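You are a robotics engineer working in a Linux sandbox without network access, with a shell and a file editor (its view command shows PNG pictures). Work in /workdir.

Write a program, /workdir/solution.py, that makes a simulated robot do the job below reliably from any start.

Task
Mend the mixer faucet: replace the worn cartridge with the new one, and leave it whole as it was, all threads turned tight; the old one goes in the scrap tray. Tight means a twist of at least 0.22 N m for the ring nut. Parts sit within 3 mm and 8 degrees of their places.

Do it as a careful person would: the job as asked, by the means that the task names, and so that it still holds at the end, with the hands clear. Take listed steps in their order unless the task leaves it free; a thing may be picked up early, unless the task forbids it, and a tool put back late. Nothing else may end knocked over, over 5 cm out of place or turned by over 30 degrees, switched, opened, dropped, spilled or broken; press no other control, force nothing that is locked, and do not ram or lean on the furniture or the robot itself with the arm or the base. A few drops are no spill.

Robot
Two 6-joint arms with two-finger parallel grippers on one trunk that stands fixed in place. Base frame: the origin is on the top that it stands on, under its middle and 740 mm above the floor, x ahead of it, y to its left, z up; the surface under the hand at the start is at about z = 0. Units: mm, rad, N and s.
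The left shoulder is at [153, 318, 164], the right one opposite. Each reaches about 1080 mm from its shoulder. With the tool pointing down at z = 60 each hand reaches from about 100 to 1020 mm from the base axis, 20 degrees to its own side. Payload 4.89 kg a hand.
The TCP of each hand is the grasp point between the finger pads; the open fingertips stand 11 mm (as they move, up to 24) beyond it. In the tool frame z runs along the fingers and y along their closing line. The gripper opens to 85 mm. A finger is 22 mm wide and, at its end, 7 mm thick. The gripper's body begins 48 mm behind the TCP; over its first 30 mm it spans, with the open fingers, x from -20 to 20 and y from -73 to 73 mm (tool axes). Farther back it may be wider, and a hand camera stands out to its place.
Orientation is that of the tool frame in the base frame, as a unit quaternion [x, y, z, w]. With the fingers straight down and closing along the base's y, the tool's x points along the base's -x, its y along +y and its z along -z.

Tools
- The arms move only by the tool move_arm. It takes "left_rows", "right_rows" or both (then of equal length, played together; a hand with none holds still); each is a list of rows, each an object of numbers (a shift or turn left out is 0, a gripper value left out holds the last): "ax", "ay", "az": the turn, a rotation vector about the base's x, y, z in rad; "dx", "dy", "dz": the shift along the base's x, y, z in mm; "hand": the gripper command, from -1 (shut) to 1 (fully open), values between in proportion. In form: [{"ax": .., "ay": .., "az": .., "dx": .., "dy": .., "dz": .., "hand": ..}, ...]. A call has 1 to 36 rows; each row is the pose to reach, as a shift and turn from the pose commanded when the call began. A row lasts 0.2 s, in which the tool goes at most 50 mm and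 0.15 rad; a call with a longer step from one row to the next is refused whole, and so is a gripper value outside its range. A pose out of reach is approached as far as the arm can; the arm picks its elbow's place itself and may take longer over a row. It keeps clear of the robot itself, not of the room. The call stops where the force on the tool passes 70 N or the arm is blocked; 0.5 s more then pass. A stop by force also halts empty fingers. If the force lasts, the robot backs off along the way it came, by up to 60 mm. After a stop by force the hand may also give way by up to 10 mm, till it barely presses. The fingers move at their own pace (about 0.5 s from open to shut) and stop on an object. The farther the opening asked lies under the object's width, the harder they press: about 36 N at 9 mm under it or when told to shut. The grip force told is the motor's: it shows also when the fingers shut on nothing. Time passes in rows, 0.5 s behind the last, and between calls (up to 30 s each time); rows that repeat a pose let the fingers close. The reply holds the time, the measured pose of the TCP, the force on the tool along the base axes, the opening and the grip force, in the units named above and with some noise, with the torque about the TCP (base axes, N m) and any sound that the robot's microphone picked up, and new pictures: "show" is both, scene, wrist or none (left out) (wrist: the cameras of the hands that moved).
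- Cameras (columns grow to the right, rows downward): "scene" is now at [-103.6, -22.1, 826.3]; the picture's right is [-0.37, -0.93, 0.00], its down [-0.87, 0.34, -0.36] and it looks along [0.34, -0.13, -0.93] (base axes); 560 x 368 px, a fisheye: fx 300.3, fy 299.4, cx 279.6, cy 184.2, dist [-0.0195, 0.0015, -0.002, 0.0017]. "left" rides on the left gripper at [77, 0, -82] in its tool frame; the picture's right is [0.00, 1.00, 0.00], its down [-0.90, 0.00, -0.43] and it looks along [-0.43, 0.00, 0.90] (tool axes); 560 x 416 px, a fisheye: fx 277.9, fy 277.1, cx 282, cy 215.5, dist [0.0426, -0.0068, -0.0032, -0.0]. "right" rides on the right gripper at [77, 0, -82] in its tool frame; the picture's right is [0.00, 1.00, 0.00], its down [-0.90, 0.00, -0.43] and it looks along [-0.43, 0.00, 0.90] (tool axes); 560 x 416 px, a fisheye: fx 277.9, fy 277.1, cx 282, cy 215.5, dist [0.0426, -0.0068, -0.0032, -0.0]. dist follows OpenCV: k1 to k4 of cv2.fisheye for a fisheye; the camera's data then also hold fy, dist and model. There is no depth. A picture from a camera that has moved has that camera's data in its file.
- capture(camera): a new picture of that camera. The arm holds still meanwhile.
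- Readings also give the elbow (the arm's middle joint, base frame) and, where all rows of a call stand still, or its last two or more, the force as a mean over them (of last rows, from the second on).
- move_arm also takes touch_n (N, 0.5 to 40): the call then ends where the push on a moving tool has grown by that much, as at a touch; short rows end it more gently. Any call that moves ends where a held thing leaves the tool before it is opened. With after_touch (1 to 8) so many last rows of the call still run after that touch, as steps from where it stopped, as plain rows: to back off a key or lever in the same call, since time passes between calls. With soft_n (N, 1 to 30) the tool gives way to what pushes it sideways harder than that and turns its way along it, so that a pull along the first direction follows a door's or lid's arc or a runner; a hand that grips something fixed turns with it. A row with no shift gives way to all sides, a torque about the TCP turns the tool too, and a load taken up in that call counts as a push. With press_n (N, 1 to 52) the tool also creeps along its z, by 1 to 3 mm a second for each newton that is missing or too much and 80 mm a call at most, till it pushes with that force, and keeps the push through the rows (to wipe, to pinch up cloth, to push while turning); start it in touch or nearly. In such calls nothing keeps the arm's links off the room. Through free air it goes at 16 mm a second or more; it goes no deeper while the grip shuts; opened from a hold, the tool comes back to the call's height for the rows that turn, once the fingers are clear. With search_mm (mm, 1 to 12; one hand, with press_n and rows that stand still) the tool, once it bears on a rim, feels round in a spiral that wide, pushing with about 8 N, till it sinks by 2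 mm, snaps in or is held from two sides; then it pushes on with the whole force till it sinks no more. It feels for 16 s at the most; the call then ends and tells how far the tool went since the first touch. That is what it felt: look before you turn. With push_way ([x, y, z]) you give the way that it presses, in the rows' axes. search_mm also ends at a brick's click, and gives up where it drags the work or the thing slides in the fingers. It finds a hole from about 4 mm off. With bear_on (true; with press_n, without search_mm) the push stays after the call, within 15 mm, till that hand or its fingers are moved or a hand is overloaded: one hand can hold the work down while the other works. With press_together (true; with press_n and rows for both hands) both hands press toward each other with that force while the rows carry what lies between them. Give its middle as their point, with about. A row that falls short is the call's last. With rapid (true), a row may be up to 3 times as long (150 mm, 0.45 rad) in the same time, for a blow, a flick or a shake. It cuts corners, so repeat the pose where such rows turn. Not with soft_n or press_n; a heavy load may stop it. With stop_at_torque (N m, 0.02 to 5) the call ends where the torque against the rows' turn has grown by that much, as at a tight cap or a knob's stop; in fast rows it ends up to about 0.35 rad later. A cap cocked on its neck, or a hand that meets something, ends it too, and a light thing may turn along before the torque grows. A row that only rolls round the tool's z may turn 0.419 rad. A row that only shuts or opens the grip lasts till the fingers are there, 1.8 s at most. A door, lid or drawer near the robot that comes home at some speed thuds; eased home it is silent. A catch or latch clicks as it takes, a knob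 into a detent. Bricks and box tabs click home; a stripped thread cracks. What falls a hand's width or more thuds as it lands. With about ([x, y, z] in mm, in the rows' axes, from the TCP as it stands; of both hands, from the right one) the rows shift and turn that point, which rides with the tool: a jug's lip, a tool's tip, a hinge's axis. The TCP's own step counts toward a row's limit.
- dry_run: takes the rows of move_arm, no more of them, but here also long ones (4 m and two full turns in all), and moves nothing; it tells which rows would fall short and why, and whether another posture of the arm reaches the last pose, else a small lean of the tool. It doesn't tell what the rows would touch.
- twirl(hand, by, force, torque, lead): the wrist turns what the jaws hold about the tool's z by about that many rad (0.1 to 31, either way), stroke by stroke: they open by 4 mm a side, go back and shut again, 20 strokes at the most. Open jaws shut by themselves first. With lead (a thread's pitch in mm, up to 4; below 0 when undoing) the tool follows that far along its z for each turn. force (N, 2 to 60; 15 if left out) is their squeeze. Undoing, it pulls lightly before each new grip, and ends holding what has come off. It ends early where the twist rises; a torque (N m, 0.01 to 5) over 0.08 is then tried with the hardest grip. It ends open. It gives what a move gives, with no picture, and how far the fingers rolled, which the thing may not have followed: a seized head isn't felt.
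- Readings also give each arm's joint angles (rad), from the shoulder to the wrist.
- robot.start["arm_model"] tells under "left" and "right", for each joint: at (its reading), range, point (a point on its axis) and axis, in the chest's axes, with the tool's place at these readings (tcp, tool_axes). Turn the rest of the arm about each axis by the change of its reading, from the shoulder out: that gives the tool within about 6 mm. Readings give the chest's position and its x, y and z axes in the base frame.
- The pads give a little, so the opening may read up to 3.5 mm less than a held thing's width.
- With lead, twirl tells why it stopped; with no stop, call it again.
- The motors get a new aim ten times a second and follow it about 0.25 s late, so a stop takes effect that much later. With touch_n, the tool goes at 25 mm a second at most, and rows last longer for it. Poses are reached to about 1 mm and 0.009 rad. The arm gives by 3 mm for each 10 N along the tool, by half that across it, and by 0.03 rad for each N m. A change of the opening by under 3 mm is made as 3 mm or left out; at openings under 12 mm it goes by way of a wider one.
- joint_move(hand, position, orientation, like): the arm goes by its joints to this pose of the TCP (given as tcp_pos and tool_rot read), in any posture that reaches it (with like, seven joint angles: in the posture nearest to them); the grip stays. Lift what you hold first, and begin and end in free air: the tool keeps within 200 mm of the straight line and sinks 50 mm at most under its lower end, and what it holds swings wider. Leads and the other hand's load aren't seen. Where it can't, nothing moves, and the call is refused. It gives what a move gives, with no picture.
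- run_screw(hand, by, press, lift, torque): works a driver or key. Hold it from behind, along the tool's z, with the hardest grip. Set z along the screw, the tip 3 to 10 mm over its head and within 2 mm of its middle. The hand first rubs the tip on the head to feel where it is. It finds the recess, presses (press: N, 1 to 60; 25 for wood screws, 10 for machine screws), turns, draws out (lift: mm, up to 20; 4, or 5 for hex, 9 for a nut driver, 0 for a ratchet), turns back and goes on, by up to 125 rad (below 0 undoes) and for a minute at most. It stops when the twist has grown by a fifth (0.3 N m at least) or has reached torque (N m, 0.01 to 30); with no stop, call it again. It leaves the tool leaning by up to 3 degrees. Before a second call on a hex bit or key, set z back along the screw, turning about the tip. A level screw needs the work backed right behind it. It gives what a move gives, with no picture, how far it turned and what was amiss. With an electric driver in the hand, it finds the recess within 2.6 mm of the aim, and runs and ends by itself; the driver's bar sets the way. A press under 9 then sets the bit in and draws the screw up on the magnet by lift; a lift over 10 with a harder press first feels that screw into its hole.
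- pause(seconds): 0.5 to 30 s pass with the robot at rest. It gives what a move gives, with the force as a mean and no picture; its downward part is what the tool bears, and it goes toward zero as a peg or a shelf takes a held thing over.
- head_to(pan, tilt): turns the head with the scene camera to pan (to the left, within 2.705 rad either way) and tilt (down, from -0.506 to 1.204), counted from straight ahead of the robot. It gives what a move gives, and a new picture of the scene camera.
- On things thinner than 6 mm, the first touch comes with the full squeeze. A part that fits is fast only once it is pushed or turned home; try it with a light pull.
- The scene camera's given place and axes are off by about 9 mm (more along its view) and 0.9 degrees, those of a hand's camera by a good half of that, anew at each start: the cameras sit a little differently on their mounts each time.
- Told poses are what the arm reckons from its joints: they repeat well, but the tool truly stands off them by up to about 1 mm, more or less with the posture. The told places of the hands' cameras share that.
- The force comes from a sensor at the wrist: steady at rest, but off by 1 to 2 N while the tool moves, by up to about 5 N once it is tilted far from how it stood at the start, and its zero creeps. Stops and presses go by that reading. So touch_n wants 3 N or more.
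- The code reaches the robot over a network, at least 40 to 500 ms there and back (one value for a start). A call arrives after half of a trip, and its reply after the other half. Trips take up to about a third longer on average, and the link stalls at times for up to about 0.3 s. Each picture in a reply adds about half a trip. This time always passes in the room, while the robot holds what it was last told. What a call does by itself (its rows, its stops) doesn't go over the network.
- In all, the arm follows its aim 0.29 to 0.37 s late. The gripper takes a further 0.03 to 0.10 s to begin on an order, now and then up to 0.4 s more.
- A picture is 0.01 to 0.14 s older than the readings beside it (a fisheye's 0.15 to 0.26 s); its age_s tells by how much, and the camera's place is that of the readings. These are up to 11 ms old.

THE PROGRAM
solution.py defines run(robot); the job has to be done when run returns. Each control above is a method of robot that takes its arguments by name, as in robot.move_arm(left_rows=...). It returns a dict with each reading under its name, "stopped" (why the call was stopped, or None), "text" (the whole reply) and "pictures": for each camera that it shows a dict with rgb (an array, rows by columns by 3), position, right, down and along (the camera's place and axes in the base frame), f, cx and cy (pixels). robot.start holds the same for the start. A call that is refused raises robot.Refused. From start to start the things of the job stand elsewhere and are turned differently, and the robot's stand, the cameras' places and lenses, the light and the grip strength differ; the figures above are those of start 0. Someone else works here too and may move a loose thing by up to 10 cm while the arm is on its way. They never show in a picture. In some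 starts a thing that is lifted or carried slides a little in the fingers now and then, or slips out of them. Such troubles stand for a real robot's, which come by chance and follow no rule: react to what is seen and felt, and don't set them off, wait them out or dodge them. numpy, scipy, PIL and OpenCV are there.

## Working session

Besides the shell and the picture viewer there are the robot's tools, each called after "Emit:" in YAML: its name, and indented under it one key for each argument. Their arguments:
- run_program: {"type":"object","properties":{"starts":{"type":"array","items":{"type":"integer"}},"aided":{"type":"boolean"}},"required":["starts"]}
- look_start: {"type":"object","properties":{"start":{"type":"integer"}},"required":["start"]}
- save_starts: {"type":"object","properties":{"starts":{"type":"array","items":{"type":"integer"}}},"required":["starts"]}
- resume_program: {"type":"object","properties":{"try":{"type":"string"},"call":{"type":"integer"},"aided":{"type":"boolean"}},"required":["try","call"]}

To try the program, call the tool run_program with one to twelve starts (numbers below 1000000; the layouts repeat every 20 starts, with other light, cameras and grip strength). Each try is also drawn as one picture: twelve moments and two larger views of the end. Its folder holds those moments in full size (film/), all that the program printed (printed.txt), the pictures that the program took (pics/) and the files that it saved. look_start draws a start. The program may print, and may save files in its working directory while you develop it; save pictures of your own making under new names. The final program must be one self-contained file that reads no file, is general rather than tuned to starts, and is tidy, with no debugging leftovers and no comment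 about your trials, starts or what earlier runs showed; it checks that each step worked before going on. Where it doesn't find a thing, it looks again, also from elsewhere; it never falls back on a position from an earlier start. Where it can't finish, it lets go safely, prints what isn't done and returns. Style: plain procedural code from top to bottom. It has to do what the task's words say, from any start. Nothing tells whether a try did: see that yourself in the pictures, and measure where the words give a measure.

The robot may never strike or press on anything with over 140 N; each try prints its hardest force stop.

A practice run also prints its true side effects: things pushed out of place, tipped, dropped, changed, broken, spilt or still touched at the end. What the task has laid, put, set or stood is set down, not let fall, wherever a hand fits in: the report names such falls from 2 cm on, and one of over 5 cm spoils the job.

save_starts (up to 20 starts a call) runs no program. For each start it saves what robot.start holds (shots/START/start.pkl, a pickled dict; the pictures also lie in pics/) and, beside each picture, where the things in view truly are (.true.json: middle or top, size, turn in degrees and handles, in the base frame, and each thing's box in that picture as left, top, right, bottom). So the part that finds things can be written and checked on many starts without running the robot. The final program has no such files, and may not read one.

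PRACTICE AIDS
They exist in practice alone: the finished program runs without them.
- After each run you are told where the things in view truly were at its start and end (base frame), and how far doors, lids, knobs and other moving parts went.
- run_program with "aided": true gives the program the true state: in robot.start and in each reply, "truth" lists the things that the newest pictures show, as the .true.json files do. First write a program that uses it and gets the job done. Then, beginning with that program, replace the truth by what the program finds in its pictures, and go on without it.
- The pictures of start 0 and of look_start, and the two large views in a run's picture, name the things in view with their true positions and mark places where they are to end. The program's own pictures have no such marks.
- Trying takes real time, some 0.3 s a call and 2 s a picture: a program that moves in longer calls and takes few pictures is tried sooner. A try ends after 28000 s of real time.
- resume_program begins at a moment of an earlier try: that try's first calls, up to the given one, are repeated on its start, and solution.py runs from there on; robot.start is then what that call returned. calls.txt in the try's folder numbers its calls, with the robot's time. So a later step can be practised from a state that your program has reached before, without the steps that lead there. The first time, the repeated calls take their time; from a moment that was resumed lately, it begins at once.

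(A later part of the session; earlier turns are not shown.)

```bash
cd /workdir && cat src/const.py src/base.py
```

```text
"""Changes the cartridge of a mixer faucet. Lengths are in mm, angles in rad, forces in N, torques in N m.

The lever, the dome, the ring nut and the worn cartridge come off in this order; the new cartridge goes in and the other
parts go back on. Loose parts are found with the hand camera before each grip, and a step that goes wrong is done again.

The right hand does the work; the left one only helps to turn a fallen lever over.
A pose of the right hand is x, y, z, yaw and tilt, where the tilt is about the line along which the fingers close.
"""
import math
from collections import namedtuple
from functools import lru_cache

import cv2
import numpy as np
from scipy import ndimage
from scipy.optimize import least_squares
from scipy.spatial import cKDTree
from scipy.spatial.transform import Rotation

# The robot.
DOWN = Rotation.from_quat([0.0, 1.0, 0.0, 0.0])
ARM_GIVE = np.array([0.15, 0.15, 0.3])
SHOULDER_Z = 164.0
UPPER_ARM = 425.0
FOREARM = 392.0
ELBOW_RADIUS = 65.0
WRIST_RADIUS = 58.0
WRIST_LENGTH = 100.0
WRIST_OFFSET = 127.0
HAND_LENGTH = 242.0
WRIST_RANGE = 2.9
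SHORTEST_REACH = 150.0
STROKE = 5.2
FINGERTIP_ROW = 255
LONGEST_SLIDE = 22.0
CAMERA_PLACE = (77, 0, -82)

# The hand's bulk as balls in the tool frame (x, y, z, radius); a finger's y and z count from its pad and its tip.
FINGER_BALLS = [(-7.5, 3.5, -3.5, 3.5), (0, 3.5, -3.5, 3.5), (7.5, 3.5, -3.5, 3.5), (-6.5, 4.5, -15, 4.5),
                (6.5, 4.5, -15, 4.5), (-5, 6, -28, 6), (5, 6, -28, 6), (0, 10, -42, 11), (0, 17, -58, 15)]
HAND_BALLS = [(0, -48, -66, 24), (0, 0, -68, 20), (0, 48, -66, 24), (0, 0, -100, 42), (0, 0, -170, 50),
              (77, 0, -90, 28)]

# Where the hands go. The table stands against a wall in front, and a hand's width from one on the right.
WALL_GAP = 95.0
WALL_MARGIN = 12.0
LOWEST_CARRY_Z = 160.0
APPROACH = 80.0
HOVER_Z = 200.0
CARRY_Z = 235.0
TALL = 270.0
LOOKOUT_Z = 420.0
LOOKOUTS = [(440, -200, 0), (260, -170, 0), (240, 130, 0), (480, 150, math.pi), (600, -100, 0), (300, -280, math.pi),
            (240, 170, math.pi)]
LEFT_PARKING = [(480, 600, 450), (300, 790, 450), (-20, 790, 450)]
LEFT_WAITING = (560, 300, 470)
HANDOVER = (540, -150, 450)
TIPPING_HEIGHT = 16.0
TIPPING_TILTS = (-math.pi / 6, math.pi / 3)

# The faucet in its own frame: the origin is on the table under its axis, the spout points along -x.
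# The spout's box is its range in x, y and z; the dots are the red and the blue one on the lever's head.
BOARD_SIZE = (120.0, 170.0)
BOARD_TOP = 18.0
SCREWS = np.array([[45.0, 70.0, 19.8], [45.0, -70.0, 19.8], [-45.0, -70.0, 19.8], [-45.0, 70.0, 19.8]])
SPOUT_BOX = ((-128, 0), (-16, 16), (56, 91))
FAUCET_TOP = 170.0
DOTS = np.array([[-0.8, 7.0, FAUCET_TOP], [-0.8, -7.0, FAUCET_TOP]])
THREAD_PITCH = 1.5
TIGHT_TORQUE = 0.42
TRAY_SIZE = (100.0, 140.0)
TRAY_FLOOR = 4.0
TRAY_RIM = 22.0

# A part's shape is an outline (radius, height) that is turned about its axis, and boxes (x from, x to, half width,
# z from, z to); each band and box has a material. The stances are the ways in which it can rest on the table.
Shape = namedtuple("Shape", "outline boxes materials stances")
CARTRIDGE_OUTLINE = [(0, 0), (17.5, 0), (17.5, 3), (17.5, 8), (17.5, 37), (12, 37), (12, 53), (0, 53)]
CARTRIDGE_BOXES = [(-6, 6, 4.5, 53, 72), (-2.3, 2.3, 20, 30, 34)]
SHAPES = {
    "lever": Shape([(0, 0), (23, 0), (23, 24.7), (0, 24.7)], [(-98, -60, 9.8, 16, 23), (-60, -20, 11.2, 16, 23)],
                   ["chrome"] * 5, ["upright", "inverted", "left side", "right side"]),
    "dome": Shape([(25, 0), (27, 0), (27, 22), (16.5, 38), (14, 38), (25, 21), (25, 0)], [],
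                  ["chrome"] * 6, ["upright", "inverted", "lying", "on its cone"]),
    "ring nut": Shape([(21, 0), (24, 0), (24, 16.4), (12.5, 16.4), (12.5, 13), (21, 13), (21, 0)], [],
                      ["brass"] * 6, ["upright", "inverted", "lying"]),
    "worn cartridge": Shape(CARTRIDGE_OUTLINE, CARTRIDGE_BOXES, ["beige"] * 7 + [None, "beige"], ["upright", "lying"]),
    "new cartridge": Shape(CARTRIDGE_OUTLINE, CARTRIDGE_BOXES,
                           ["blue", "blue", None] + ["blue"] * 4 + ["brass", "blue"], ["upright", "lying"]),
}
STANCES = {stance: Rotation.from_euler("xy", angles, degrees=True) for stance, angles in {
    "upright": (0, 0), "inverted": (180, 0), "lying": (0, -90), "on its cone": (0, -123),
    "left side": (90, -8), "right side": (-90, -8)}.items()}

# How a part goes on the faucet: its foot's height when seated and when it first meets the faucet, the height over its
# foot at which it is held and its width there, the opening with which the fingertips bear on its top, the height
# over the seat above which it is caught on an edge, and the forces that guide it in and that push it home.
Fit = namedtuple("Fit", "seat entry hold width probe caught guide home")
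FITS = {
    "lever": Fit(seat=145.3, entry=162, hold=12.5, width=45.5, probe=0, caught=7, guide=10, home=25),
    "dome": Fit(seat=105.0, entry=162, hold=12.5, width=53.6, probe=27, caught=14, guide=12, home=46),
    "ring nut": Fit(seat=112.6, entry=162, hold=12.0, width=47.4, probe=32, caught=12, guide=5, home=0),
    "worn cartridge": Fit(seat=90.0, entry=127, hold=49.0, width=23.9, probe=0, caught=15, guide=15, home=0),
    "new cartridge": Fit(seat=90.0, entry=127, hold=65.0, width=10.5, probe=0, caught=15, guide=15, home=25),
}

# A part at rest: x and y of its middle, the height of what it rests on, its yaw and its stance.
Thing = namedtuple("Thing", "name x y floor yaw stance")
# The hand on a thing: the hand's yaw and tilt, the point that it holds (from the floor under the thing's middle), the
# width there, the opening on the way in, and whether this is the usual grip, which the later steps count on.
Grip = namedtuple("Grip", "thing yaw tilt point width gap usual")

# How well a part's outline must match the picture for it to be worth a closer look, taken as found, and beyond doubt.
MAYBE, LIKELY, SURE = 0.3, 0.4, 0.65
TRIES = 12
STATE = {}


class Mishap(Exception):
    """A step did not work."""


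# ---------------------------------------------------------------- the hands' motions

def command(name, **arguments):
    try:
        reply = getattr(STATE["robot"], name)(**arguments)
    except STATE["robot"].Refused as refusal:
        raise Mishap("the robot refused a move (%s)" % refusal) from refusal
    if "right_tcp_pos" in reply:
        STATE["reply"] = reply
    return reply


def reading(name, hand="right"):
    return np.array(STATE["reply"][hand + "_" + name], float)


def orientation(yaw, tilt):
    return Rotation.from_euler("ZY", [yaw, tilt]) * DOWN


def near_angle(angle, reference, period=2 * math.pi):
    return angle + period * round((reference - angle) / period)


def here():
    """The measured pose of the right hand. The yaw counts whole turns of the wrist."""
    axes = Rotation.from_quat(reading("tool_rot")).as_matrix()
    joints = reading("joint angles")
    yaw = near_angle(math.atan2(-axes[0, 1], axes[1, 1]), joints[0] - joints[6])
    tilt = math.atan2(-(axes[0, 2] * math.cos(yaw) + axes[1, 2] * math.sin(yaw)), -axes[2, 2])
    return np.array([*reading("tcp_pos"), yaw, tilt])


def at_height(pose, z):
    return np.array([pose[0], pose[1], z, pose[3], pose[4]])


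def backed_off(pose, distance):
    """The pose drawn back along the fingers."""
    return pose - np.array([*orientation(pose[3], pose[4]).apply([0, 0, distance]), 0, 0])


def arm_base(hand):
    start = STATE["robot"].start
    return np.add(start["arm_model"][hand]["point"][0][:2], start["chest position"][:2])


def wrist_middle(place):
    """The yaw at which the wrist is in the middle of its range, with the hand over this place."""
    x, y = place[:2] - arm_base("right")
    return math.atan2(y, x) - math.asin(min(1.0, WRIST_OFFSET / math.hypot(x, y)))


def hand_yaws(place, yaw=0.0, period=math.pi / 12):
    """The yaws, a period apart, that the wrist allows over this place; the nearest to its present one first."""
    middle, present = wrist_middle(place), here()[3]
    yaws = near_angle(yaw, middle, period) + period * np.arange(-12, 13)
    allowed = (np.abs(yaws - middle) < min(WRIST_RANGE, 2.0 + period / 2)) | (yaws == yaws[12])
    return sorted(yaws[allowed], key=lambda value: abs(value - present))


def row(shift=(0, 0, 0), turn=(0, 0, 0), opening=None):
    values = dict(zip(("dx", "dy", "dz", "ax", "ay", "az"), map(float, (*shift, *turn))))
    if opening is not None:
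        values["hand"] = float(np.clip(opening / 42.5 - 1, -1, 1))
    return values


def steps_through(waypoints, step, turn_step):
    poses = [here()]
    for point in waypoints:
        first, change = poses[-1], np.subtract(point, poses[-1])
        count = math.ceil(max(np.linalg.norm(change[:3]) / step, np.linalg.norm(change[3:]) / turn_step) - 0.02)
        poses += [first + change * k / count for k in range(1, count + 1)]
    return poses[1:] + [np.array(waypoints[-1], float)]


def rows_through(poses, opening=None):
    origin, back = reading("tcp_pos"), Rotation.from_quat(reading("tool_rot")).inv()
    rows, last = [], np.zeros(3)
    for pose in poses:
        turn = (orientation(pose[3], pose[4]) * back).as_rotvec()
        other = turn * (1 - 2 * math.pi / max(np.linalg.norm(turn), 1e-9))
        last = turn if np.linalg.norm(turn - last) <= np.linalg.norm(other - last) else other
        rows.append(row(pose[:3] - origin, last, opening))
    return rows


def move(*waypoints, opening=None, step=40.0, **options):
    """Goes through these poses in straight lines; False if the hand was stopped or fell short."""
    poses = steps_through(waypoints, step, 0.125)
    while poses:
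        count = 36 if len(poses) <= 36 else 30
        reply = command("move_arm", right_rows=rows_through(poses[:count], opening), **options)
        if reply["stopped"] or "out of reach" in reply["text"]:
            return False
        poses = poses[count:]
    return True


def wrist_points(pose):
    """The middles of the wrist's three housings, from the hand to the forearm."""
    along = orientation(pose[3], pose[4]).apply([0, 0, 1])
    first = pose[:3] - HAND_LENGTH * along
    left = np.array([-math.sin(wrist_middle(first)), math.cos(wrist_middle(first)), 0])
    inward = np.cross(left, along)
    second = first + WRIST_LENGTH * inward / np.linalg.norm(inward)
    return np.array([first, second, second - WRIST_OFFSET * left])


def elbow_room(pose):
    """How far the forearm stays from the wall on the right: the elbow swings back when the hand is high and near."""
    first, _, last = wrist_points(pose)
    heading, base = wrist_middle(first), arm_base("right")
    out, up = (last[:2] - base) @ (math.cos(heading), math.sin(heading)), last[2] - SHOULDER_Z
    span = math.hypot(out, up)
    bend = math.acos(min(1.0, (UPPER_ARM ** 2 + span ** 2 - FOREARM ** 2) / (2 * UPPER_ARM * span)))
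    elbow_y = base[1] + UPPER_ARM * math.cos(math.atan2(up, out) + bend) * math.sin(heading)
    return min(elbow_y, last[1]) - ELBOW_RADIUS - STATE["walls"][1]


def wall_room(pose):
    """How far the hand's body, its camera, the wrist and the elbow stay from both walls."""
    balls, (front, right) = np.array(HAND_BALLS), STATE["walls"]
    x, y, _ = np.concatenate([pose[:3] + orientation(pose[3], pose[4]).apply(balls[:, :3]), wrist_points(pose)]).T
    radii = np.array([*balls[:, 3], *[WRIST_RADIUS] * 3])
    return min(front - max(x + radii), min(y - radii) - right, elbow_room(pose))


def lifted(pose, z):
    """The pose at this height, or lower where the elbow would come too near the wall."""
    while z - 5 > max(pose[2], LOWEST_CARRY_Z) and elbow_room(at_height(pose, z)) < WALL_MARGIN + 5:
        z -= 5
    return at_height(pose, z)


def reachable(*waypoints):
    """Whether the arm can go through these poses, clear of the walls and of the places where it was blocked before."""
    poses = steps_through(waypoints, 30.0, 0.3)
    if min(map(wall_room, poses)) < min(WALL_MARGIN, wall_room(here()) - 3):
        return False
    for place in STATE["blocked"]:
        if min(math.dist(pose[:3], place) for pose in poses) < min(40, math.dist(here()[:3], place) - 3):
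            return False
    return "fall short" not in command("dry_run", right_rows=rows_through(steps_through(waypoints, 400.0, 1.0)))["text"]


def within_wrist_range(pose):
    middle = wrist_middle(pose)
    return np.array([*pose[:3], np.clip(pose[3], middle - WRIST_RANGE, middle + WRIST_RANGE), pose[4]])


def room_from_tall(places):
    return cKDTree(STATE["tall"][:, :2]).query(places)[0]


def passes_tall(places, goal, margin=70):
    """Whether the straight way from each place to the goal leads close by something tall, closer than its ends lie."""
    room = room_from_tall(np.linspace(places, goal, 21))
    close = room.min(0) < np.clip(np.minimum(room[0], room[-1]) - 3, 8, margin)
    return close & (np.linalg.norm(places - goal, axis=-1) > 90)


def leg(start, goal):
    """Up, across and down, over anything tall; the hand turns in the middle part of the way."""
    level = TALL + 80 if passes_tall(start[:2], goal[:2]) else CARRY_Z
    first, last = lifted(start, max(level, start[2])), lifted(goal, max(level, goal[2]))
    third = np.array([*(last[:3] - first[:3]) / 3, 0, 0])
    return [first, within_wrist_range(first + third), within_wrist_range(last - third), last, goal]


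def way_by(corner, start, goal):
    """Two legs; the hand turns at the corner between them."""
    arrival, departure = (within_wrist_range(np.array([*corner, CARRY_Z, *pose[3:]])) for pose in (start, goal))
    return leg(start, arrival)[:-1] + leg(departure, goal)


def corners_round_tall(start, goal):
    """Places in the open by which the way keeps clear of tall things; the shortest way first."""
    corners = grid((start + goal) / 2, 240, 30, 0).reshape(-1, 3)[:, :2]
    corners = corners[(room_from_tall(corners) > 120) & ~passes_tall(corners, start) & ~passes_tall(corners, goal)]
    return sorted(corners, key=lambda corner: math.dist(start, corner) + math.dist(corner, goal))


def route(goal):
    """A way that the arm can go, straight or by a corner; None if there is none.

    A part is carried round tall things rather than high over them.
    """
    start, goal = here(), np.array(goal, float)
    ways = [leg(start, goal), way_by(LOOKOUTS[0][:2], start, goal)]
    if STATE["grip"] and goal[2] < TALL and passes_tall(start[:2], goal[:2]):
        ways = [way_by(corner, start, goal) for corner in corners_round_tall(start[:2], goal[:2])[:1]] + ways
    return next((way for way in ways if reachable(*way)), None)


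def travel(goal, opening=None):
    way = route(goal)
    if way is None:
        raise Mishap("the arm does not reach there")
    if not move(*way, opening=opening):
        if any(words in STATE["reply"]["text"] for words in ("blocked", "passed its limit")):
            STATE["blocked"].append(here()[:3])
        raise Mishap("the hand was stopped on its way, or lost what it held")


def rise(z):
    """Goes straight up to this height, also where losing touch with a part ends the first call."""
    goal = lifted(here(), z)
    for _ in range(2):
        if here()[2] < goal[2] - 3:
            move(goal)


def descend(z, touch=6.0):
    """Goes straight down to this height; False if it met something on the way."""
    return move(at_height(here(), z), step=5.0, touch_n=touch)


def nudge(shift):
    command("move_arm", right_rows=[row(shift)] * 2)


def ease():
    """Lets the arm's aim follow the force on the hand, so that it no longer pushes."""
    force = reading("contact_force")
    if np.linalg.norm(force) > 3:
        nudge(force * ARM_GIVE)


def press(force, **options):
    command("move_arm", right_rows=[row()] * 10, press_n=force, **options)


def push(force):
    """Bears down with this force, or till a snap is heard, by aiming as much lower as the arm gives."""
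    for _ in range(4):
        missing = force - reading("contact_force")[2]
        if missing > 3 and "snap" not in STATE["reply"]["text"]:
            move(at_height(here(), here()[2] - missing * ARM_GIVE[2]), step=1.5)


def roll(angle, climb=0.0, step=0.15, **options):
    count = max(1, math.ceil(abs(angle) / step))
    rows = [row((0, 0, climb * k / count), (0, 0, angle * k / count)) for k in range(1, count + 1)]
    return not command("move_arm", right_rows=rows, **options)["stopped"]


def set_fingers(opening):
    command("move_arm", right_rows=[row(opening=opening)])


def spread(width):
    return min(width + 22, 80)


def holds(width, hand="right"):
    return abs(reading("opening", hand) - width) < 2.7


def squeeze(width):
    """Grips a thing of this width; False if the fingers find something else."""
    set_fingers(width - 10)
    ease()
    return holds(width)


def finger_reach(opening):
    """How far the fingertips stand beyond the TCP."""
    return math.sqrt(57.15 ** 2 - (opening / 2 - 5.6) ** 2) - 32.7


def pose_around(point, yaw, tilt, width):
    """The hand's pose with the fingertips 10 mm beyond this point."""
    return np.array([*(point - orientation(yaw, tilt).apply([0, 0, finger_reach(width) - 10])), yaw, tilt])


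def move_left(place, rotation=DOWN, opening=None):
    shift = place - reading("tcp_pos", "left")
    turn = (rotation * Rotation.from_quat(reading("tool_rot", "left")).inv()).as_rotvec()
    count = math.ceil(max(np.linalg.norm(shift) / 45, np.linalg.norm(turn) / 0.135, 1))
    rows = [row(shift * k / count, turn * k / count, opening) for k in (*range(1, count + 1), count)]
    if command("move_arm", left_rows=rows)["stopped"]:
        raise Mishap("the left hand was stopped, or lost what it held")


def park_left_hand():
    for place in [(*reading("tcp_pos", "left")[:2], LEFT_PARKING[0][2]), *LEFT_PARKING]:
        move_left(place)
```

```bash
cd /workdir && cat src/main.py
```

```text
# ---------------------------------------------------------------- loose parts

def held_point(grip):
    thing = grip.thing
    return turned(grip.point, thing.yaw) + [thing.x, thing.y, thing.floor]


def hand_pose(grip):
    return pose_around(held_point(grip) + [0, 0, 10 * abs(grip.tilt)], grip.yaw, grip.tilt, grip.width)


def carried(grip, place, floor, yaw):
    """The same grip with the part at another place and the hand at another yaw."""
    thing = grip.thing._replace(x=place[0], y=place[1], floor=floor, yaw=grip.thing.yaw + yaw - grip.yaw)
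    return grip._replace(thing=thing, yaw=yaw)


def usual_grip(thing, yaw):
    """The hand points down and closes across the part's axis; it takes a fallen part deep in its fingers."""
    name, on_side = thing.name, thing.stance in ("left side", "right side")
    if thing.stance == "upright":
        point, width = np.array([0, 0, FITS[name].hold]), FITS[name].width
    else:
        on_axis = [0, 0, height_of(name) / 2 if on_side else TIPPING_HEIGHT]
        point = in_room(thing._replace(x=0, y=0, floor=0, yaw=0), on_axis)
        point[2], width = max(12.5, point[2] - 10), height_of(name) if on_side else diameter_of(name)
    return Grip(thing, yaw, 0, point, width, spread(width), True)


def pinches(thing, yaw):
    """(point, width) wherever the pads at this yaw would close on the widest place between them."""
    x, y, z = in_room(thing._replace(x=0, y=0, floor=0, yaw=thing.yaw - yaw), surface(thing.name)).T
    for along in range(-54, 55, 6):
        for tip in (4, 11, 20, 30, 42, 55):
            between = y[(np.abs(x - along) < 12) & (z > tip - 1)]
            on_pads = y[(np.abs(x - along) < 5) & (z > tip + 5) & (z < tip + 28)]
            if len(on_pads) and max(np.ptp(between) - 1, 6) < np.ptp(on_pads) < 74:
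                yield turned([along, (on_pads.min() + on_pads.max()) / 2, tip + 10], yaw - thing.yaw), np.ptp(on_pads)


def best_grip(grips, costs=0.0):
    thing, poses = grips[0].thing, np.array([hand_pose(grip) for grip in grips])
    columns = all_columns(thing.name)
    columns = columns[(columns[:, 3] > thing.floor) & (cKDTree(poses[:, :2]).query(columns[:, :2])[0] < 220)]
    tall = columns[columns[:, 3] > APPROACH]
    rooms = [min(clearance(pose, grip.gap, columns), clearance(backed_off(pose, APPROACH), grip.gap, tall), 10)
             for pose, grip in zip(poses, grips)]
    best = best_pose(poses, rooms, costs)
    if best is None:
        raise Mishap("the hand has no room at the " + thing.name)
    return grips[best]


def choose_grip(thing):
    """The usual grip where it has room and has not failed twice; else the deepest and straightest that will do."""
    place, square = (thing.x, thing.y), thing.name == "new cartridge" and thing.stance == "upright"
    period = math.pi / 8 if is_round(thing) else math.pi / 2
    usual_period = period if is_round(thing) or square else math.pi
    grips = [usual_grip(thing, yaw) for yaw in hand_yaws(place, thing.yaw, usual_period)]
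    costs = [0.0] * len(grips)
    yaws = [(yaw, 0) for yaw in hand_yaws(place, thing.yaw, period)]
    if not is_round(thing):
        yaws += [(yaw, 14) for yaw in hand_yaws(place, thing.yaw, math.pi / 8)]
    for yaw, askew in yaws:
        for point, width in pinches(thing, yaw):
            for tilt in (0, 0.35, -0.35, 0.7, -0.7):
                for gap, cost in ((spread(width), askew + 6), (width + 10, askew + 9)):
                    grips.append(Grip(thing, yaw, tilt, point, width, gap, False))
                    costs.append(cost + 10 * abs(tilt) + 0.1 * np.linalg.norm(point - grips[0].point))
    for other in [grip for k, grip in enumerate(STATE["failed"]) if k or not grip.usual]:
        for k, grip in enumerate(grips):
            same_place = math.dist(held_point(grip)[:2], held_point(other)[:2]) < 15
            if same_place and abs(math.sin(grip.yaw - other.yaw)) < 0.5:
                costs[k] += 22 if grip.tilt == other.tilt else 11
    return best_grip(grips, costs)


def centre_in_fingers(grip):
    """Grips once more at right angles, where there is room, so that the part stands on the hand's axis."""
    turn = math.copysign(math.pi / 2, wrist_middle(here()) - grip.yaw)
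    poses = [hand_pose(grip._replace(yaw=grip.yaw + share * turn)) for share in np.linspace(0.2, 1, 5)]
    columns = all_columns(grip.thing.name)
    if min(clearance(pose, grip.gap, columns) for pose in poses) < 8 or not reachable(*poses):
        return grip
    poses[-1][:2] = here()[:2]
    set_fingers(grip.gap)
    if not (move(poses[-1]) and squeeze(grip.width)):
        raise Mishap("the fingers missed the " + grip.thing.name)
    return grip._replace(yaw=grip.yaw + turn)


def close_on(grip):
    """Slides the open fingers round the part and shuts them; gives the grip as it turned out."""
    pose, back = hand_pose(grip), np.array([*orientation(grip.yaw, grip.tilt).apply([0, 0, -1]), 0, 0])
    travel(lifted(pose + APPROACH * back, HOVER_Z), opening=grip.gap)
    arrived = move(pose + APPROACH * back, pose, step=5.0, touch_n=6)
    short = (here() - pose) @ back
    if short < 25:
        if not arrived:
            nudge(1.5 * back[:3])
        if squeeze(grip.width) and short < 4 and grip.usual:
            return grip
        width = float(reading("opening"))
        if abs(width - grip.width) < 6 and squeeze(width):
            return grip._replace(point=grip.point + [0, 0, short], width=width, usual=False)
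        set_fingers(grip.gap)
    move(pose + max(APPROACH, short + 10) * back, step=20.0)
    raise Mishap("the fingers missed the " + grip.thing.name)


def way_out(grip):
    """The level shift that takes a part out from under anything that stands over it."""
    def room(shift):
        return min(tree.query(own + shift[:2])[0].min(), clearance(pose + shift, grip.width, columns) + 5)

    thing, pose = grip.thing, here() + (0, 0, 12, 0, 0)
    columns, own = all_columns(thing.name), part_columns(thing)[:, :2]
    if cKDTree(columns[columns[:, 3] > 50, :2]).query(own)[0].min() > 15:
        return np.zeros(5)
    tree = cKDTree(columns[columns[:, 3] > thing.floor + 12, :2])
    shifts = [np.array([35 * math.cos(angle), 35 * math.sin(angle), 0, 0, 0]) for angle in np.arange(12) * math.pi / 6]
    return max(shifts, key=lambda shift: room(shift / 2) + room(shift))


def pick_up(name):
    """Finds a loose part, grips and lifts it. Grips count as failed till a usual one holds or the part is set down."""
    locate(name)
    STATE["failed"].append(choose_grip(STATE["loose"][name]))
    note("grip", name, STATE["failed"][-1][1:])
    grip = close_on(STATE["failed"][-1])
    if grip.usual and grip.thing.stance == "upright" and name in ("new cartridge", "ring nut", "dome"):
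        grip = centre_in_fingers(grip)
        if name == "new cartridge":
            across_flats = reading("opening") < grip.width
            grip = grip._replace(thing=grip.thing._replace(yaw=grip.yaw + (0 if across_flats else math.pi / 2)))
    del STATE["loose"][name]
    STATE["grip"] = grip
    aside = here() + way_out(grip)
    way = backed_off(here(), 12), backed_off(aside, 12), backed_off(aside, APPROACH)
    if not (move(*way, step=10.0, touch_n=15) and holds(grip.width)):
        raise Mishap("the %s caught on something or slipped out of the fingers" % name)
    if grip.usual:
        STATE["failed"].clear()
    return grip


def let_go():
    STATE["grip"] = None
    ease()
    set_fingers(spread(reading("opening")))


def touch_down(z):
    """Lowers the held part till it rests, at about this height of the hand; tells how much higher the hand is.

    One that touches early may hang askew, so it is pressed flat.
    """
    descend(z - 20, touch=4)
    if here()[2] > z + 3:
        descend(z - 20, touch=12)
    note("touch down", here()[2] - z)
    return here()[2] - z


def set_down(grip):
    """Carries the held part to the place that this grip names and stands it there.

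    If it rests much too high, something lies there; if it did so at the last place too, it hangs lower in the fingers.
    """
    pose, thing = hand_pose(grip), grip.thing
    travel(at_height(pose, pose[2] + 60))
    if not holds(grip.width):
        raise Mishap("the %s slipped out of the fingers" % thing.name)
    before, STATE["rested at"] = STATE["rested at"], touch_down(pose[2])
    if STATE["rested at"] > LONGEST_SLIDE and abs(STATE["rested at"] - before) > 4:
        STATE["taken"].append(part_columns(thing))
        raise Mishap("something is in the way of the " + thing.name)
    STATE["loose"][thing.name] = thing
    STATE["failed"].clear()


def leave(name):
    """Lets go of a part that has been set down and looks how it rests."""
    let_go()
    rise(HOVER_Z)
    locate(name)


def put_away():
    """Sets the held part down as it is: the worn cartridge in the tray, any other on the table."""
    grip = STATE["grip"]
    name = grip.thing.name
    if name == "worn cartridge":
        locate_tray()
        places = turned([(0, shift, 0) for shift in (0, 25, -25)], STATE["tray"][2])[:, :2] + STATE["tray"][:2]
    else:
        places = free_spots(grip.thing)[:60:15]
    along_spout = STATE["faucet"][2] + grip.yaw - grip.thing.yaw
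    ranked = [(rank, carried(grip, place, floor_at(place), yaw)) for rank, place in enumerate(places)
              for yaw in hand_yaws(place, along_spout, 2 * math.pi if name == "lever" else math.pi / 8)]
    set_down(best_grip([option for _, option in ranked], [rank for rank, _ in ranked]))
    leave(name)


def swing(point, yaw, width, tilt):
    """Tilts the hand about a point between its fingers."""
    return move(*(pose_around(point, yaw, angle, width) for angle in np.linspace(here()[4], tilt, 7)))


def tipping_site(grip):
    """This grip at a free place where the hand and the wrist have room to lean far over."""
    def has_room(pose):
        wrist = np.insert(wrist_points(pose), 3, WRIST_RADIUS, axis=1)
        return wall_room(pose) > WALL_MARGIN and clearance(pose, spread(grip.width), columns, wrist) > 15

    columns, tilts = all_columns(grip.thing.name), np.linspace(*TIPPING_TILTS, 4)
    for place in free_spots(grip.thing)[::5]:
        for yaw in wrist_middle(place) + np.array([0, 1, -1, 2, -2]) * math.pi / 4:
            poses = [pose_around([*place, TIPPING_HEIGHT], yaw, tilt, grip.width) for tilt in tilts]
            way = all(map(has_room, poses[::-1])) and route(poses[0])
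            if way and reachable(*way, *poses):
                return carried(grip, place, 0.0, yaw)
    raise Mishap("there is no room to stand the %s up" % grip.thing.name)


def stand_up():
    """Stands a fallen round part on its foot, a quarter turn at a time, each by tilting the hand that holds it."""
    grip = tipping_site(STATE["grip"])
    set_down(grip)
    thing, yaw, width = grip.thing, grip.yaw, grip.width
    top_toward_camera = thing.stance == "inverted" or math.cos(yaw - thing.yaw) > 0
    first, last = TIPPING_TILTS if top_toward_camera else TIPPING_TILTS[::-1]
    x, y, _ = held_point(grip)
    heights = [TIPPING_HEIGHT] * (thing.stance == "inverted") + [width / 2, TIPPING_HEIGHT]
    for height, next_height in zip(heights, heights[1:]):
        STATE["grip"] = None
        ease()
        set_fingers(width + 10)
        swing([x, y, height + 5], yaw, width, first)
        if not (descend(pose_around([x, y, height], yaw, first, width)[2]) and squeeze(width)):
            raise Mishap("the fingers missed the " + thing.name)
        if not swing([x, y, 45], yaw, width, last):
            raise Mishap("the %s slipped out of the fingers" % thing.name)
        touch_down(pose_around([x, y, next_height], yaw, last, width)[2])
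    leave(thing.name)


def turn_lever_over():
    """The left hand takes the fallen lever by its handle and rolls it upright; the right one takes it back."""
    grip = STATE["grip"]
    heading = math.atan2(*(HANDOVER[:2] - arm_base("left"))[::-1])
    yaw = hand_yaws(HANDOVER, heading + grip.yaw - grip.thing.yaw, 2 * math.pi)[0]
    grip = carried(grip, HANDOVER, HANDOVER[2], yaw)
    travel(hand_pose(grip))
    handle = in_room(grip.thing, [-78, 0, 19.5])
    level = Rotation.from_euler("z", heading)
    side = 1 if grip.thing.stance == "right side" else -1
    jaws = Rotation.from_euler("x", side * math.pi / 2) * orientation(0, -math.pi / 2)
    fallen, upright = level * STANCES[grip.thing.stance] * jaws, level * jaws
    camera_down = orientation(heading, -math.pi / 2)
    back = np.array([0, 0, finger_reach(7) - 10])
    try:
        for place in (*LEFT_PARKING[::-1], LEFT_WAITING):
            move_left(place, opening=50)
        move_left(handle - camera_down.apply(back + [0, 0, 70]), camera_down)
        move_left(handle - fallen.apply(back + [0, 0, 70]), fallen)
        move_left(handle - fallen.apply(back), fallen)
        command("move_arm", left_rows=[row(opening=0)])
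        note("left holds", reading("opening", "left"))
        if not holds(7, "left"):
            raise Mishap("the left hand missed the lever")
        STATE["grip"] = None
        set_fingers(80)
        rise(here()[2] + 65)
        for rotation in (camera_down, upright):
            move_left(handle - rotation.apply(back), rotation)
        x, y, floor = handle - level.apply([-78, 0, 19.5])
        grip = usual_grip(Thing("lever", x, y, floor, heading, "upright"), grip.yaw)
        move(at_height(hand_pose(grip), here()[2]))
        if not (descend(hand_pose(grip)[2]) and squeeze(grip.width)):
            raise Mishap("the right hand missed the lever")
        STATE["grip"] = grip
    finally:
        command("move_arm", left_rows=[row(opening=50)])
        rotation = Rotation.from_quat(reading("tool_rot", "left"))
        move_left(reading("tcp_pos", "left") - rotation.apply([0, 0, 70]), rotation)
        move_left(reading("tcp_pos", "left"), camera_down)
        move_left(LEFT_WAITING)
        park_left_hand()


def fetch(name):
    """Takes a loose part in the grip that suits the faucet; a fallen or hemmed-in part is first stood in the open."""
    for _ in range(5):
        grip = pick_up(name)
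        if not grip.usual:
            put_away()
        elif grip.thing.stance == "upright":
            return grip
        elif name == "lever":
            turn_lever_over()
            put_away()
        else:
            stand_up()
    raise Mishap("the %s would not stand" % name)


# ---------------------------------------------------------------- parts on the faucet

def seated_grip(name, turn=0.0, period=math.pi, above=0.0):
    """The grip on a part that sits on the faucet, or so much above its seat; the hand is turned against the part."""
    x, y, heading = STATE["faucet"]
    yaw = hand_yaws((x, y), heading + turn, period)[0]
    return usual_grip(Thing(name, x, y, FITS[name].seat + above, yaw - turn, "upright"), yaw)


def feel_top(name, force=0):
    """Bears on the part's top with the fingertips and tells how much higher it is than when seated."""
    fit = FITS[name]
    pose = at_height(hand_pose(seated_grip(name)), fit.seat + height_of(name) + finger_reach(fit.probe))
    rise(CARRY_Z)
    travel(at_height(pose, CARRY_Z - 10), opening=fit.probe)
    descend(pose[2] - 8, touch=4)
    if here()[2] > pose[2] - 6:
        push(max(force, 6))
    above = here()[2] - pose[2]
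    note("top", name, above)
    ease()
    rise(CARRY_Z)
    return above


def take_hold(grip):
    """Grips a part on the faucet from above; False if it is not there."""
    pose = hand_pose(grip)
    travel(at_height(pose, CARRY_Z - 20), opening=grip.gap)
    return descend(pose[2]) and squeeze(grip.width)


def take_hold_across(name):
    """Grips a cartridge that has toppled and lies across the faucet's mouth; None if there is none."""
    x, y, _ = STATE["faucet"]
    for yaw in hand_yaws((x, y), period=math.pi / 4)[:4]:
        grip = usual_grip(Thing(name, x, y, FITS[name].entry, yaw, "lying"), yaw)
        grip = grip._replace(point=grip.point * (0, 0, 1), gap=85)
        free_hand()
        if take_hold(grip):
            return grip
    return None


def regrip_nut(yaw):
    """Opens, turns the hand to this yaw and grips the ring nut again."""
    width = FITS["ring nut"].width
    set_fingers(width + 14)
    roll(yaw - here()[3], step=0.4)
    move([*STATE["faucet"][:2], *here()[2:4], 0])
    if not squeeze(width):
        raise Mishap("the fingers missed the ring nut")


def feel_axis():
    """The jaws draw the hand onto the tight ring nut, which tells the faucet's axis along their line."""
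    for turn in (math.pi / 2, 0):
        regrip_nut(wrist_middle(here()) - STROKE / 2 + turn)
        line = np.array([-math.sin(here()[3]), math.cos(here()[3])])
        STATE["faucet"][:2] += line * np.clip(line @ (here()[:2] - STATE["faucet"][:2]), -3, 3)
        note("axis", STATE["faucet"])


def unscrew():
    """Turns the ring nut stroke by stroke till a light pull lifts it."""
    for _ in range(8):
        regrip_nut(wrist_middle(here()) - STROKE / 2)
        roll(STROKE, THREAD_PITCH * STROKE / (2 * math.pi), step=0.25)
        height = here()[2]
        nudge((0, 0, 3.5))
        if here()[2] > height + 1.5:
            return
        nudge((0, 0, -3.5))
    raise Mishap("the ring nut does not come free")


def screw_tight():
    """Turns the ring nut down till the twist rises, then on in small steps till it is tight."""
    move(at_height(here(), hand_pose(seated_grip("ring nut", above=4.5))[2]))
    for _ in range(8):
        regrip_nut(wrist_middle(here()) + STROKE / 2)
        if not roll(-STROKE, press_n=4, stop_at_torque=0.12):
            for _ in range(16):
                roll(-0.02)
                if reading("torque")[2] > TIGHT_TORQUE:
                    note("tight", reading("torque")[2])
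                    return let_go()
        ease()
    raise Mishap("the ring nut does not get tight")


def lower_on(grip):
    """Puts the held part on the faucet and lets go of it there."""
    name = grip.thing.name
    fit, period = FITS[name], {"lever": 2 * math.pi, "new cartridge": math.pi}.get(name, math.pi / 12)
    pose = hand_pose(seated_grip(name, grip.yaw - grip.thing.yaw, period))
    travel(at_height(pose, pose[2] + fit.entry - fit.seat + LONGEST_SLIDE))
    if not holds(grip.width):
        raise Mishap("the %s slipped out of the fingers" % name)
    descend(pose[2] - 2, touch=4)
    note("touch", name, here()[2] - pose[2])
    if here()[2] > pose[2] + fit.caught:
        press(max(fit.guide, 8), search_mm=4)
        note("search", name, here()[2] - pose[2])
    press(fit.guide, soft_n=2)
    note("press", name, here()[2] - pose[2])
    if here()[2] > pose[2] + fit.caught + 3 or not holds(grip.width):
        raise Mishap("the %s does not go on" % name)
    let_go()


# ---------------------------------------------------------------- the steps of the job

def take_off(name):
    """Takes a part off the faucet and puts it away; one that is no longer there is looked for."""
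    if name in STATE["loose"]:
        return locate(name)
    untouched = name in STATE["untouched"]
    STATE["untouched"].discard(name)
    above = 0.0 if untouched else feel_top(name)
    grip = seated_grip(name, period=2 * math.pi if name == "lever" else math.pi, above=max(above, 0.0))
    if above < -6:
        grip = None
    elif not take_hold(grip):
        grip = take_hold_across(name) if "cartridge" in name else None
    if grip is None:
        free_hand()
        return locate(name)
    if name == "ring nut":
        if untouched:
            feel_axis()
        unscrew()
    STATE["grip"] = grip = grip._replace(yaw=here()[3] if name == "ring nut" else grip.yaw)
    if not (move(at_height(here(), here()[2] + 25), step=3.0) and move(at_height(here(), CARRY_Z), step=20.0)
            and holds(grip.width)):
        raise Mishap("the %s slipped out of the fingers" % name)
    put_away()


def misplaced(name):
    """The worn cartridge belongs in the tray, and no other part does."""
    in_tray = [floor_at(column) == TRAY_FLOOR for column in part_columns(STATE["loose"][name])]
    return not all(in_tray) if name == "worn cartridge" else any(in_tray)


def sort_out(name):
    """Moves a loose part into the tray or out of it, if need be."""
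    if misplaced(name):
        pick_up(name)
        put_away()
    if misplaced(name):
        raise Mishap("the %s is not where it belongs" % name)


def remove(name):
    if name in STATE["loose"]:
        locate_tray()
    take_off(name)
    sort_out(name)


def check_tray():
    locate_tray()
    locate("worn cartridge")
    sort_out("worn cartridge")


def put_on(name):
    """Fits a loose part, makes it fast and feels whether it sits at its height; in doubt once more, and lightly."""
    if name not in STATE["loose"]:
        take_off(name)
    lower_on(fetch(name))
    if name == "ring nut":
        screw_tight()
    if not any(-3 < feel_top(name, force) < 2 for force in (FITS[name].home, 0)):
        raise Mishap("the %s is not seated" % name)


def free_hand():
    """Sets down what the hand still holds, and lifts it clear."""
    grip = STATE["grip"]
    if grip and holds(grip.width):
        ease()
        put_away()
    elif reading("grasp_force") > 5:
        let_go()
    STATE["grip"] = None
    rise(CARRY_Z)


def attempt(step, *arguments):
    """Does a step, and after a mishap again from the state that it left."""
    for tries in range(1, TRIES + 1):
        try:
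            if tries > 1:
                free_hand()
            return step(*arguments)
        except Mishap as mishap:
            note("MISHAP", mishap)
            if tries == TRIES:
                raise
            print("Trying again:", mishap)


def withdraw():
    """Leaves the hand empty and high; what cannot be put away is lowered till it rests where it is."""
    try:
        attempt(free_hand)
    except Mishap:
        descend(20, touch=4)
        let_go()
    rise(TALL + 80)


def run(robot):
    STATE.update(robot=robot, reply=robot.start, mount=np.zeros(6), walls=(math.inf, -math.inf), loose={}, grip=None,
                 taken=[], failed=[], blocked=[], untouched={"lever", "dome", "ring nut", "worn cartridge"})
    STATE.update({"tall": robot_columns(), "first views": {}, "rested at": 0.0})
    steps = [("move the left hand aside", park_left_hand), ("find the faucet", survey),
             ("find the new cartridge", locate, "new cartridge")]
    steps += [("remove the " + name, remove, name) for name in ("lever", "dome", "ring nut", "worn cartridge")]
    steps += [("fit the " + name, put_on, name) for name in ("new cartridge", "ring nut", "dome", "lever")]
    steps += [("check the tray", check_tray)]
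    try:
        while steps:
            attempt(*steps[0][1:])
            note("DONE", steps[0][0])
            steps.pop(0)
        print("The faucet is mended.")
    except Mishap as mishap:
        print("Stopped, as %s. Not done: %s." % (mishap, ", ".join(step[0] for step in steps)))
    try:
        withdraw()
    except Mishap as mishap:
        print("The hand is not clear, as %s." % mishap)
```

```bash
cd /workdir && cat src/room.py src/look.py src/dev.py
```

```text
# ---------------------------------------------------------------- room on the table

def block(x_range, y_range, z_range, pose, cell=4):
    """Columns (x, y, bottom, top) that fill a box given in the frame of a thing at pose (x, y, yaw)."""
    x, y = np.meshgrid(*(np.linspace(*span, math.ceil((span[1] - span[0]) / cell) + 1) for span in (x_range, y_range)))
    places = turned(np.c_[x.ravel(), y.ravel(), np.zeros(x.size)], pose[2])[:, :2] + pose[:2]
    return np.c_[places, np.tile(z_range, (x.size, 1))]


def part_columns(thing):
    points = in_room(thing, surface(thing.name))
    points = points[np.argsort(-points[:, 2])]
    points = points[np.unique(np.round(points[:, :2] / 3), axis=0, return_index=True)[1]]
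    return np.insert(points, 2, thing.floor, axis=1)


def loose_columns(skip):
    return [part_columns(thing) for name, thing in STATE["loose"].items() if name != skip]


def fixed_columns():
    """The board, the faucet and the tray's rim."""
    faucet, (board_x, board_y), (tray_x, tray_y) = STATE["faucet"], np.divide(BOARD_SIZE, 2), np.divide(TRAY_SIZE, 2)
    body = block((-28, 28), (-28, 28), (0, FAUCET_TOP), faucet)
    columns = [block((-board_x, board_x), (-board_y, board_y), (0, BOARD_TOP), faucet), block(*SPOUT_BOX, faucet),
               body[np.linalg.norm(body[:, :2] - faucet[:2], axis=1) < 29]]
    if "lever" in STATE["untouched"]:
        columns.append(block((-100, 0), (-12, 12), (FAUCET_TOP - 10, FAUCET_TOP), faucet))
    for yaw, along, across in ((0, tray_x, tray_y), (math.pi / 2, tray_y, tray_x)):
        for turn in (yaw, yaw + math.pi):
            columns.append(block((along - 3, along), (-across, across), (0, TRAY_RIM), STATE["tray"] + (0, 0, turn)))
    return np.concatenate(columns)


def robot_columns():
    """The feet of the arms, and the trunk's foot with the plate that stands out over it."""
    feet = [block((-85, 85), (-85, 85), (0, TALL), (*arm_base(hand), 0), 10) for hand in ("left", "right")]
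    trunk = [block((-40, 40), (-40, 40), (0, TALL), (0, 0, 0), 10), block((40, 66), (-26, 26), (0, 110), (0, 0, 0))]
    return np.concatenate(feet + trunk)


def tall_columns(views):
    """Whatever is not bare table in any view, and does not belong to the job, counts as tall."""
    points = grid((350, -50), 520, 5, 0)
    colours = [sample(view, points) for view in views]
    bare = np.max([likeness(colour, kind) for colour in colours for kind in ("table", "tray", "blue")], axis=0) > 0.5
    places = points[::2, ::2, :2][ndimage.binary_opening(~bare, iterations=2)[::2, ::2]]
    places = places[cKDTree(fixed_columns()[:, :2]).query(places)[0] > 25]
    return np.concatenate([np.c_[places, np.tile((0, TALL), (len(places), 1))], robot_columns()])


def all_columns(skip):
    return np.concatenate([fixed_columns(), *loose_columns(skip), STATE["tall"]])


def clearance(pose, opening, columns, more_balls=()):
    """The least distance from the columns to the hand, to the gap between its fingertips and to any more balls."""
    fingers = [(x, side * (opening / 2 + out), finger_reach(opening) + z, radius)
               for side in (-1, 1) for x, out, z, radius in FINGER_BALLS]
    gap = [(x, y, finger_reach(opening) - 4, 4) for x in (-6, 6) for y in np.linspace(-opening / 2, opening / 2, 9)]
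    balls = np.array([*fingers, *gap, *HAND_BALLS])
    balls[:, :3] = orientation(pose[3], pose[4]).apply(balls[:, :3]) + pose[:3]
    x, y, z, radius = np.array([*balls, *more_balls]).T[..., None]
    squares = (x - columns[:, 0]) ** 2 + (y - columns[:, 1]) ** 2 + (z - np.clip(z, columns[:, 2], columns[:, 3])) ** 2
    return (np.sqrt(squares.min(1, initial=1e6)) - radius[:, 0]).min()


def best_pose(poses, rooms, costs):
    """The index of the best pose that the arm can reach, or None. Room counts for a pose, its cost against it."""
    rooms, poses = np.array(rooms), np.array(poses)
    merits = rooms + 15 * (rooms > 1) - costs - 0.5 * np.abs(poses[:, 3] - here()[3])
    open_poses = rooms > -12
    while open_poses.any():
        best = np.where(open_poses, merits, -math.inf).argmax()
        pose, open_poses[best] = poses[best], False
        if wall_room(pose) > WALL_MARGIN:
            if route(pose) and (pose[4] == 0 or route(backed_off(pose, APPROACH))):
                return best
            open_poses &= (np.abs(poses - pose) > (40, 40, 40, 0.2, 0.2)).any(1)
    return None


def way_costs(places, columns):
    """What counts against the way from each place to the faucet: its length, and the things that it passes."""
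    faucet = STATE["faucet"][:2]
    things = columns[(columns[:, 3] > BOARD_TOP) & (np.linalg.norm(columns[:, :2] - faucet, axis=1) > 60), :2]
    crosses = cKDTree(things).query(np.linspace(places, faucet, 41))[0].min(0) < 27
    return 0.1 * np.linalg.norm(places - faucet, axis=1) + 15 * crosses + 30 * passes_tall(places, faucet, 78)


def free_spots(thing):
    """Places where this part can rest; roomy ones with a short and open way to the faucet come first."""
    faucet = STATE["faucet"]
    places = grid((420, -130), 300, 10, 0).reshape(-1, 3)[:, :2]
    reach = np.linalg.norm(places - arm_base("right"), axis=1)
    places = places[(reach > 300) & (reach < 720) & (places[:, 0] > 180)]
    places = places[[floor_at(place) == 0 for place in places]]
    outline = part_columns(thing._replace(x=0, y=0, yaw=faucet[2]))[::5, :2]
    columns = np.concatenate([all_columns(thing.name), *STATE["taken"]])
    room = np.full(len(places), 70.0)
    for low, high, margin in ((0, 50, 0), (50, math.inf, 35)):
        tree = cKDTree(columns[(columns[:, 3] >= low) & (columns[:, 3] < high), :2])
        room = np.minimum(room, tree.query(places[:, None] + outline[None])[0].min(1) - margin)
    order = np.argsort(way_costs(places, columns) - room)
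    if room.max() < 20:
        raise Mishap("there is no free room for the " + thing.name)
    return places[order[room[order] >= 20]]


# ---------------------------------------------------------------- looking

def look_from(pose):
    travel(pose, opening=None if STATE["grip"] else 85)
    return make_view(command("capture", camera="right")["pictures"]["right"])


def lookout_views():
    """(lookout, view) from high over the table, one after the other."""
    for x, y, yaw in LOOKOUTS:
        if route((x, y, LOOKOUT_Z, yaw, 0)):
            yield (x, y, yaw), look_from((x, y, LOOKOUT_Z, yaw, 0))


def survey():
    """Finds the faucet, the tray and the free room, and works out how the hand camera sits on its mount."""
    for lookout, view in lookout_views():
        STATE["first views"][lookout] = view
        STATE["table colour"] = table_colour(STATE["first views"].values())
        STATE["walls"] = find_walls(STATE["first views"].values())
    views = list(STATE["first views"].values())
    faucet = find_board(views)
    if faucet is None:
        raise Mishap("the faucet was not found")
    close = [look_from((faucet[0], faucet[1] + aside, 240, yaw, 0))
             for yaw, aside in ((math.pi, 0), (math.pi / 2, 50), (0, 0))]
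    for view in close:
        dots = find_dots(view, faucet[:2], FAUCET_TOP, 25)
        if dots is not None:
            faucet[2] = near_angle(faucet[2], dots_yaw(dots), math.pi)
    for group in (close, close + views):
        STATE["mount"], faucet = fit_faucet(group, faucet)
    STATE["faucet"], STATE["tray"] = faucet, find_tray(views)
    if STATE["tray"] is None:
        raise Mishap("the tray was not found")
    STATE["tall"], STATE["walls"] = tall_columns(views + close), find_walls(views)
    note("faucet", faucet, STATE["tray"], STATE["mount"], STATE["walls"])


def painted_over(view, name, more_columns=()):
    """The view with the table's colour in the place of the faucet and of the other parts."""
    fixed = fixed_columns()
    columns = np.concatenate([fixed[fixed[:, 3] > TRAY_RIM], *loose_columns(name), *more_columns])
    heights = np.linspace(columns[:, 2], np.minimum(columns[:, 3], camera_pose(view)[0][2] - 40), 5, axis=1)
    pixels = project(view, np.dstack([*np.repeat(columns.T[:2, :, None], 5, axis=2), heights]))
    mask = np.zeros(view["colour"].shape[:2], np.uint8)
    cv2.polylines(mask, np.round(pixels).astype(np.int32), False, 1, 6)
    return {**view, "colour": np.where(mask[..., None], STATE["table colour"], view["colour"])}


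def sightings(view, name, centre, reach):
    """(score, thing) for whatever looks like this part around the centre, best first."""
    points = grid(centre, reach, 4, 20)
    values = likeness(sample(view, points), SHAPES[name].materials[0])
    values[project(view, points)[..., 1] > FINGERTIP_ROW] = 0
    blobs = cv2.GaussianBlur(cv2.morphologyEx(values, cv2.MORPH_OPEN, np.ones((2, 2))), (0, 0), 4)
    peaks = (blobs > 0.1) & (blobs == ndimage.maximum_filter(blobs, 13))
    found = [recognise(view, name, place) for place in points[peaks][np.argsort(-blobs[peaks])[:4]]]
    return sorted(found, key=lambda pair: -pair[0])


def inspect(name, place):
    """Looks closely at a place from its freest side; gives the best (score, thing) for the part there."""
    columns, poses, rooms, costs = all_columns(name), [], [], []
    for back, z in ((0, HOVER_Z), (70, HOVER_Z), (140, TALL + 60)):
        for yaw in hand_yaws(place, period=math.pi / 4):
            pose = np.array([place[0] - back * math.cos(yaw), place[1] - back * math.sin(yaw), z, yaw, 0])
            camera = pose[:3] + orientation(yaw, 0).apply(CAMERA_PLACE)
            poses.append(pose)
            rooms.append(min(clearance(pose, 85, columns, np.linspace((*camera, 10), (*place, 50, 10), 12)), 30))
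            costs.append(back / 5)
    best, found = best_pose(poses, rooms, costs), []
    if best is not None:
        tall = STATE["tall"][np.linalg.norm(STATE["tall"][:, :2] - place, axis=1) > 40]
        found = sightings(painted_over(look_from(poses[best]), name, [tall]), name, place, 100)
    note("sight", name, [(score, *thing[1:]) for score, thing in found[:2]])
    return found[0] if found else (0.0, None)


def candidates(name):
    """(score, thing) wherever the part seems to lie from the lookouts; most parts only where the table has changed."""
    locate_tray()
    for lookout, view in lookout_views():
        if name != "new cartridge" and lookout in STATE["first views"]:
            view["earlier"] = STATE["first views"][lookout]
        for score, thing in sightings(painted_over(view, name), name, (380, -50), 480)[:2]:
            note("candidate", name, score, thing[1:])
            if score > MAYBE and math.dist((thing.x, thing.y), arm_base("right")) > SHORTEST_REACH:
                yield score, thing


def locate(name):
    """Notes how a loose part rests. It looks where the part was last; failing that, or after a missed grip, all over.

    What is seen only from afar counts for less than a close look.
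    """
    last = STATE["loose"].pop(name, None)
    best = inspect(name, (last.x, last.y)) if last else (0.0, None)
    if best[0] < (SURE if STATE["failed"] else LIKELY):
        visited = []
        for score, thing in candidates(name):
            place, best = (thing.x, thing.y), max(best, (0.6 * score, thing), key=lambda pair: pair[0])
            if all(math.dist(place, other) > 20 for other in visited):
                visited.append(place)
                best = max(best, inspect(name, place), key=lambda pair: pair[0])
            if best[0] > SURE:
                break
    if best[0] < LIKELY:
        raise Mishap("the %s was not found" % name)
    STATE["loose"][name] = best[1]


def locate_tray():
    """Looks whether the tray still stands where it stood, else finds it again."""
    x, y, _ = STATE["tray"]
    pose = lifted((x, y, HOVER_Z, hand_yaws((x, y))[0], 0), 330)
    tray = find_tray([look_from(pose)]) if route(pose) else None
    if tray is None:
        tray = find_tray([view for _, view in lookout_views()])
    if tray is None:
        raise Mishap("the tray was not found")
    STATE["tray"] = tray


# ================================================================ development only
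import pickle as _pickle
_LOG = open("log.txt", "w")
_DEV = {"n": 0, "truth": {}, "shots": [], "new": {}}
_command = command


def _fmt(value):
    if isinstance(value, np.ndarray) and value.ndim == 0:
        return "%.2f" % value
    if isinstance(value, (np.ndarray, list, tuple)):
        return "[" + " ".join(_fmt(v) for v in value) + "]"
    if isinstance(value, (float, np.floating)):
        return "%.2f" % value
    return str(value)


def note(*values):
    _LOG.write("## " + " ".join(_fmt(v) for v in values) + "\n")
    _LOG.flush()


def command(name, **arguments):
    import sys
    reply = _command(name, **arguments)
    _DEV["n"] += 1
    frame, names = sys._getframe(1), []
    while frame and len(names) < 4 and frame.f_code.co_name not in ("run", "attempt"):
        names.append(frame.f_code.co_name)
        frame = frame.f_back
    line = "%d %s" % (_DEV["n"], ">".join(names[::-1]))
    if "right_tcp_pos" in reply:
        pose = here()
        extra = [l[:170] for l in reply["text"].split("\n")
                 if not l.startswith(("time", "left_", "right_", "chest", "head pan", "left joints", "right joints", "stops so far"))]
        if "left_rows" in arguments:
            extra.append("LEFT %s op%s F%s" % (reply["left_tcp_pos"], reply["left_opening"], reply["left_contact_force"]))
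        line += " t=%.1f %s y%.1f t%.1f F%s Tz%.2f op%.1f %s" % (
            reply["time"], reply["right_tcp_pos"], math.degrees(pose[3]), math.degrees(pose[4]),
            reply["right_contact_force"], reply["right_torque"][2], reply["right_opening"], extra or "")
    elif name == "dry_run":
        line += " " + reply["text"][:120]
    if name == "capture":
        _DEV["new"] = {o["name"]: o for o in reply.get("truth", [])}
        _DEV["truth"].update(_DEV["new"])
        _DEV["shots"].append({"call": _DEV["n"], "by": names, "truth": _DEV["new"], "pose": here(),
                              "opening": float(reading("opening")), "loose": {k: tuple(v) for k, v in STATE["loose"].items()},
                              "tray": STATE.get("tray")})
        line += " TRUTH " + "; ".join("%s %s %s/%s" % (o["name"].split()[0][:4] + o["name"].split()[-1][:4], o["centre"], o["yaw"], o["tilt"])
                                for o in _DEV["new"].values() if "centre" in o)
        _pickle.dump({"shots": _DEV["shots"], "state": {k: v for k, v in STATE.items() if k not in ("robot", "reply", "loose", "grip", "failed", "first views")}},
                     open("dev.pkl", "wb"))
    _LOG.write(line + "\n")
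    _LOG.flush()
    return reply
```

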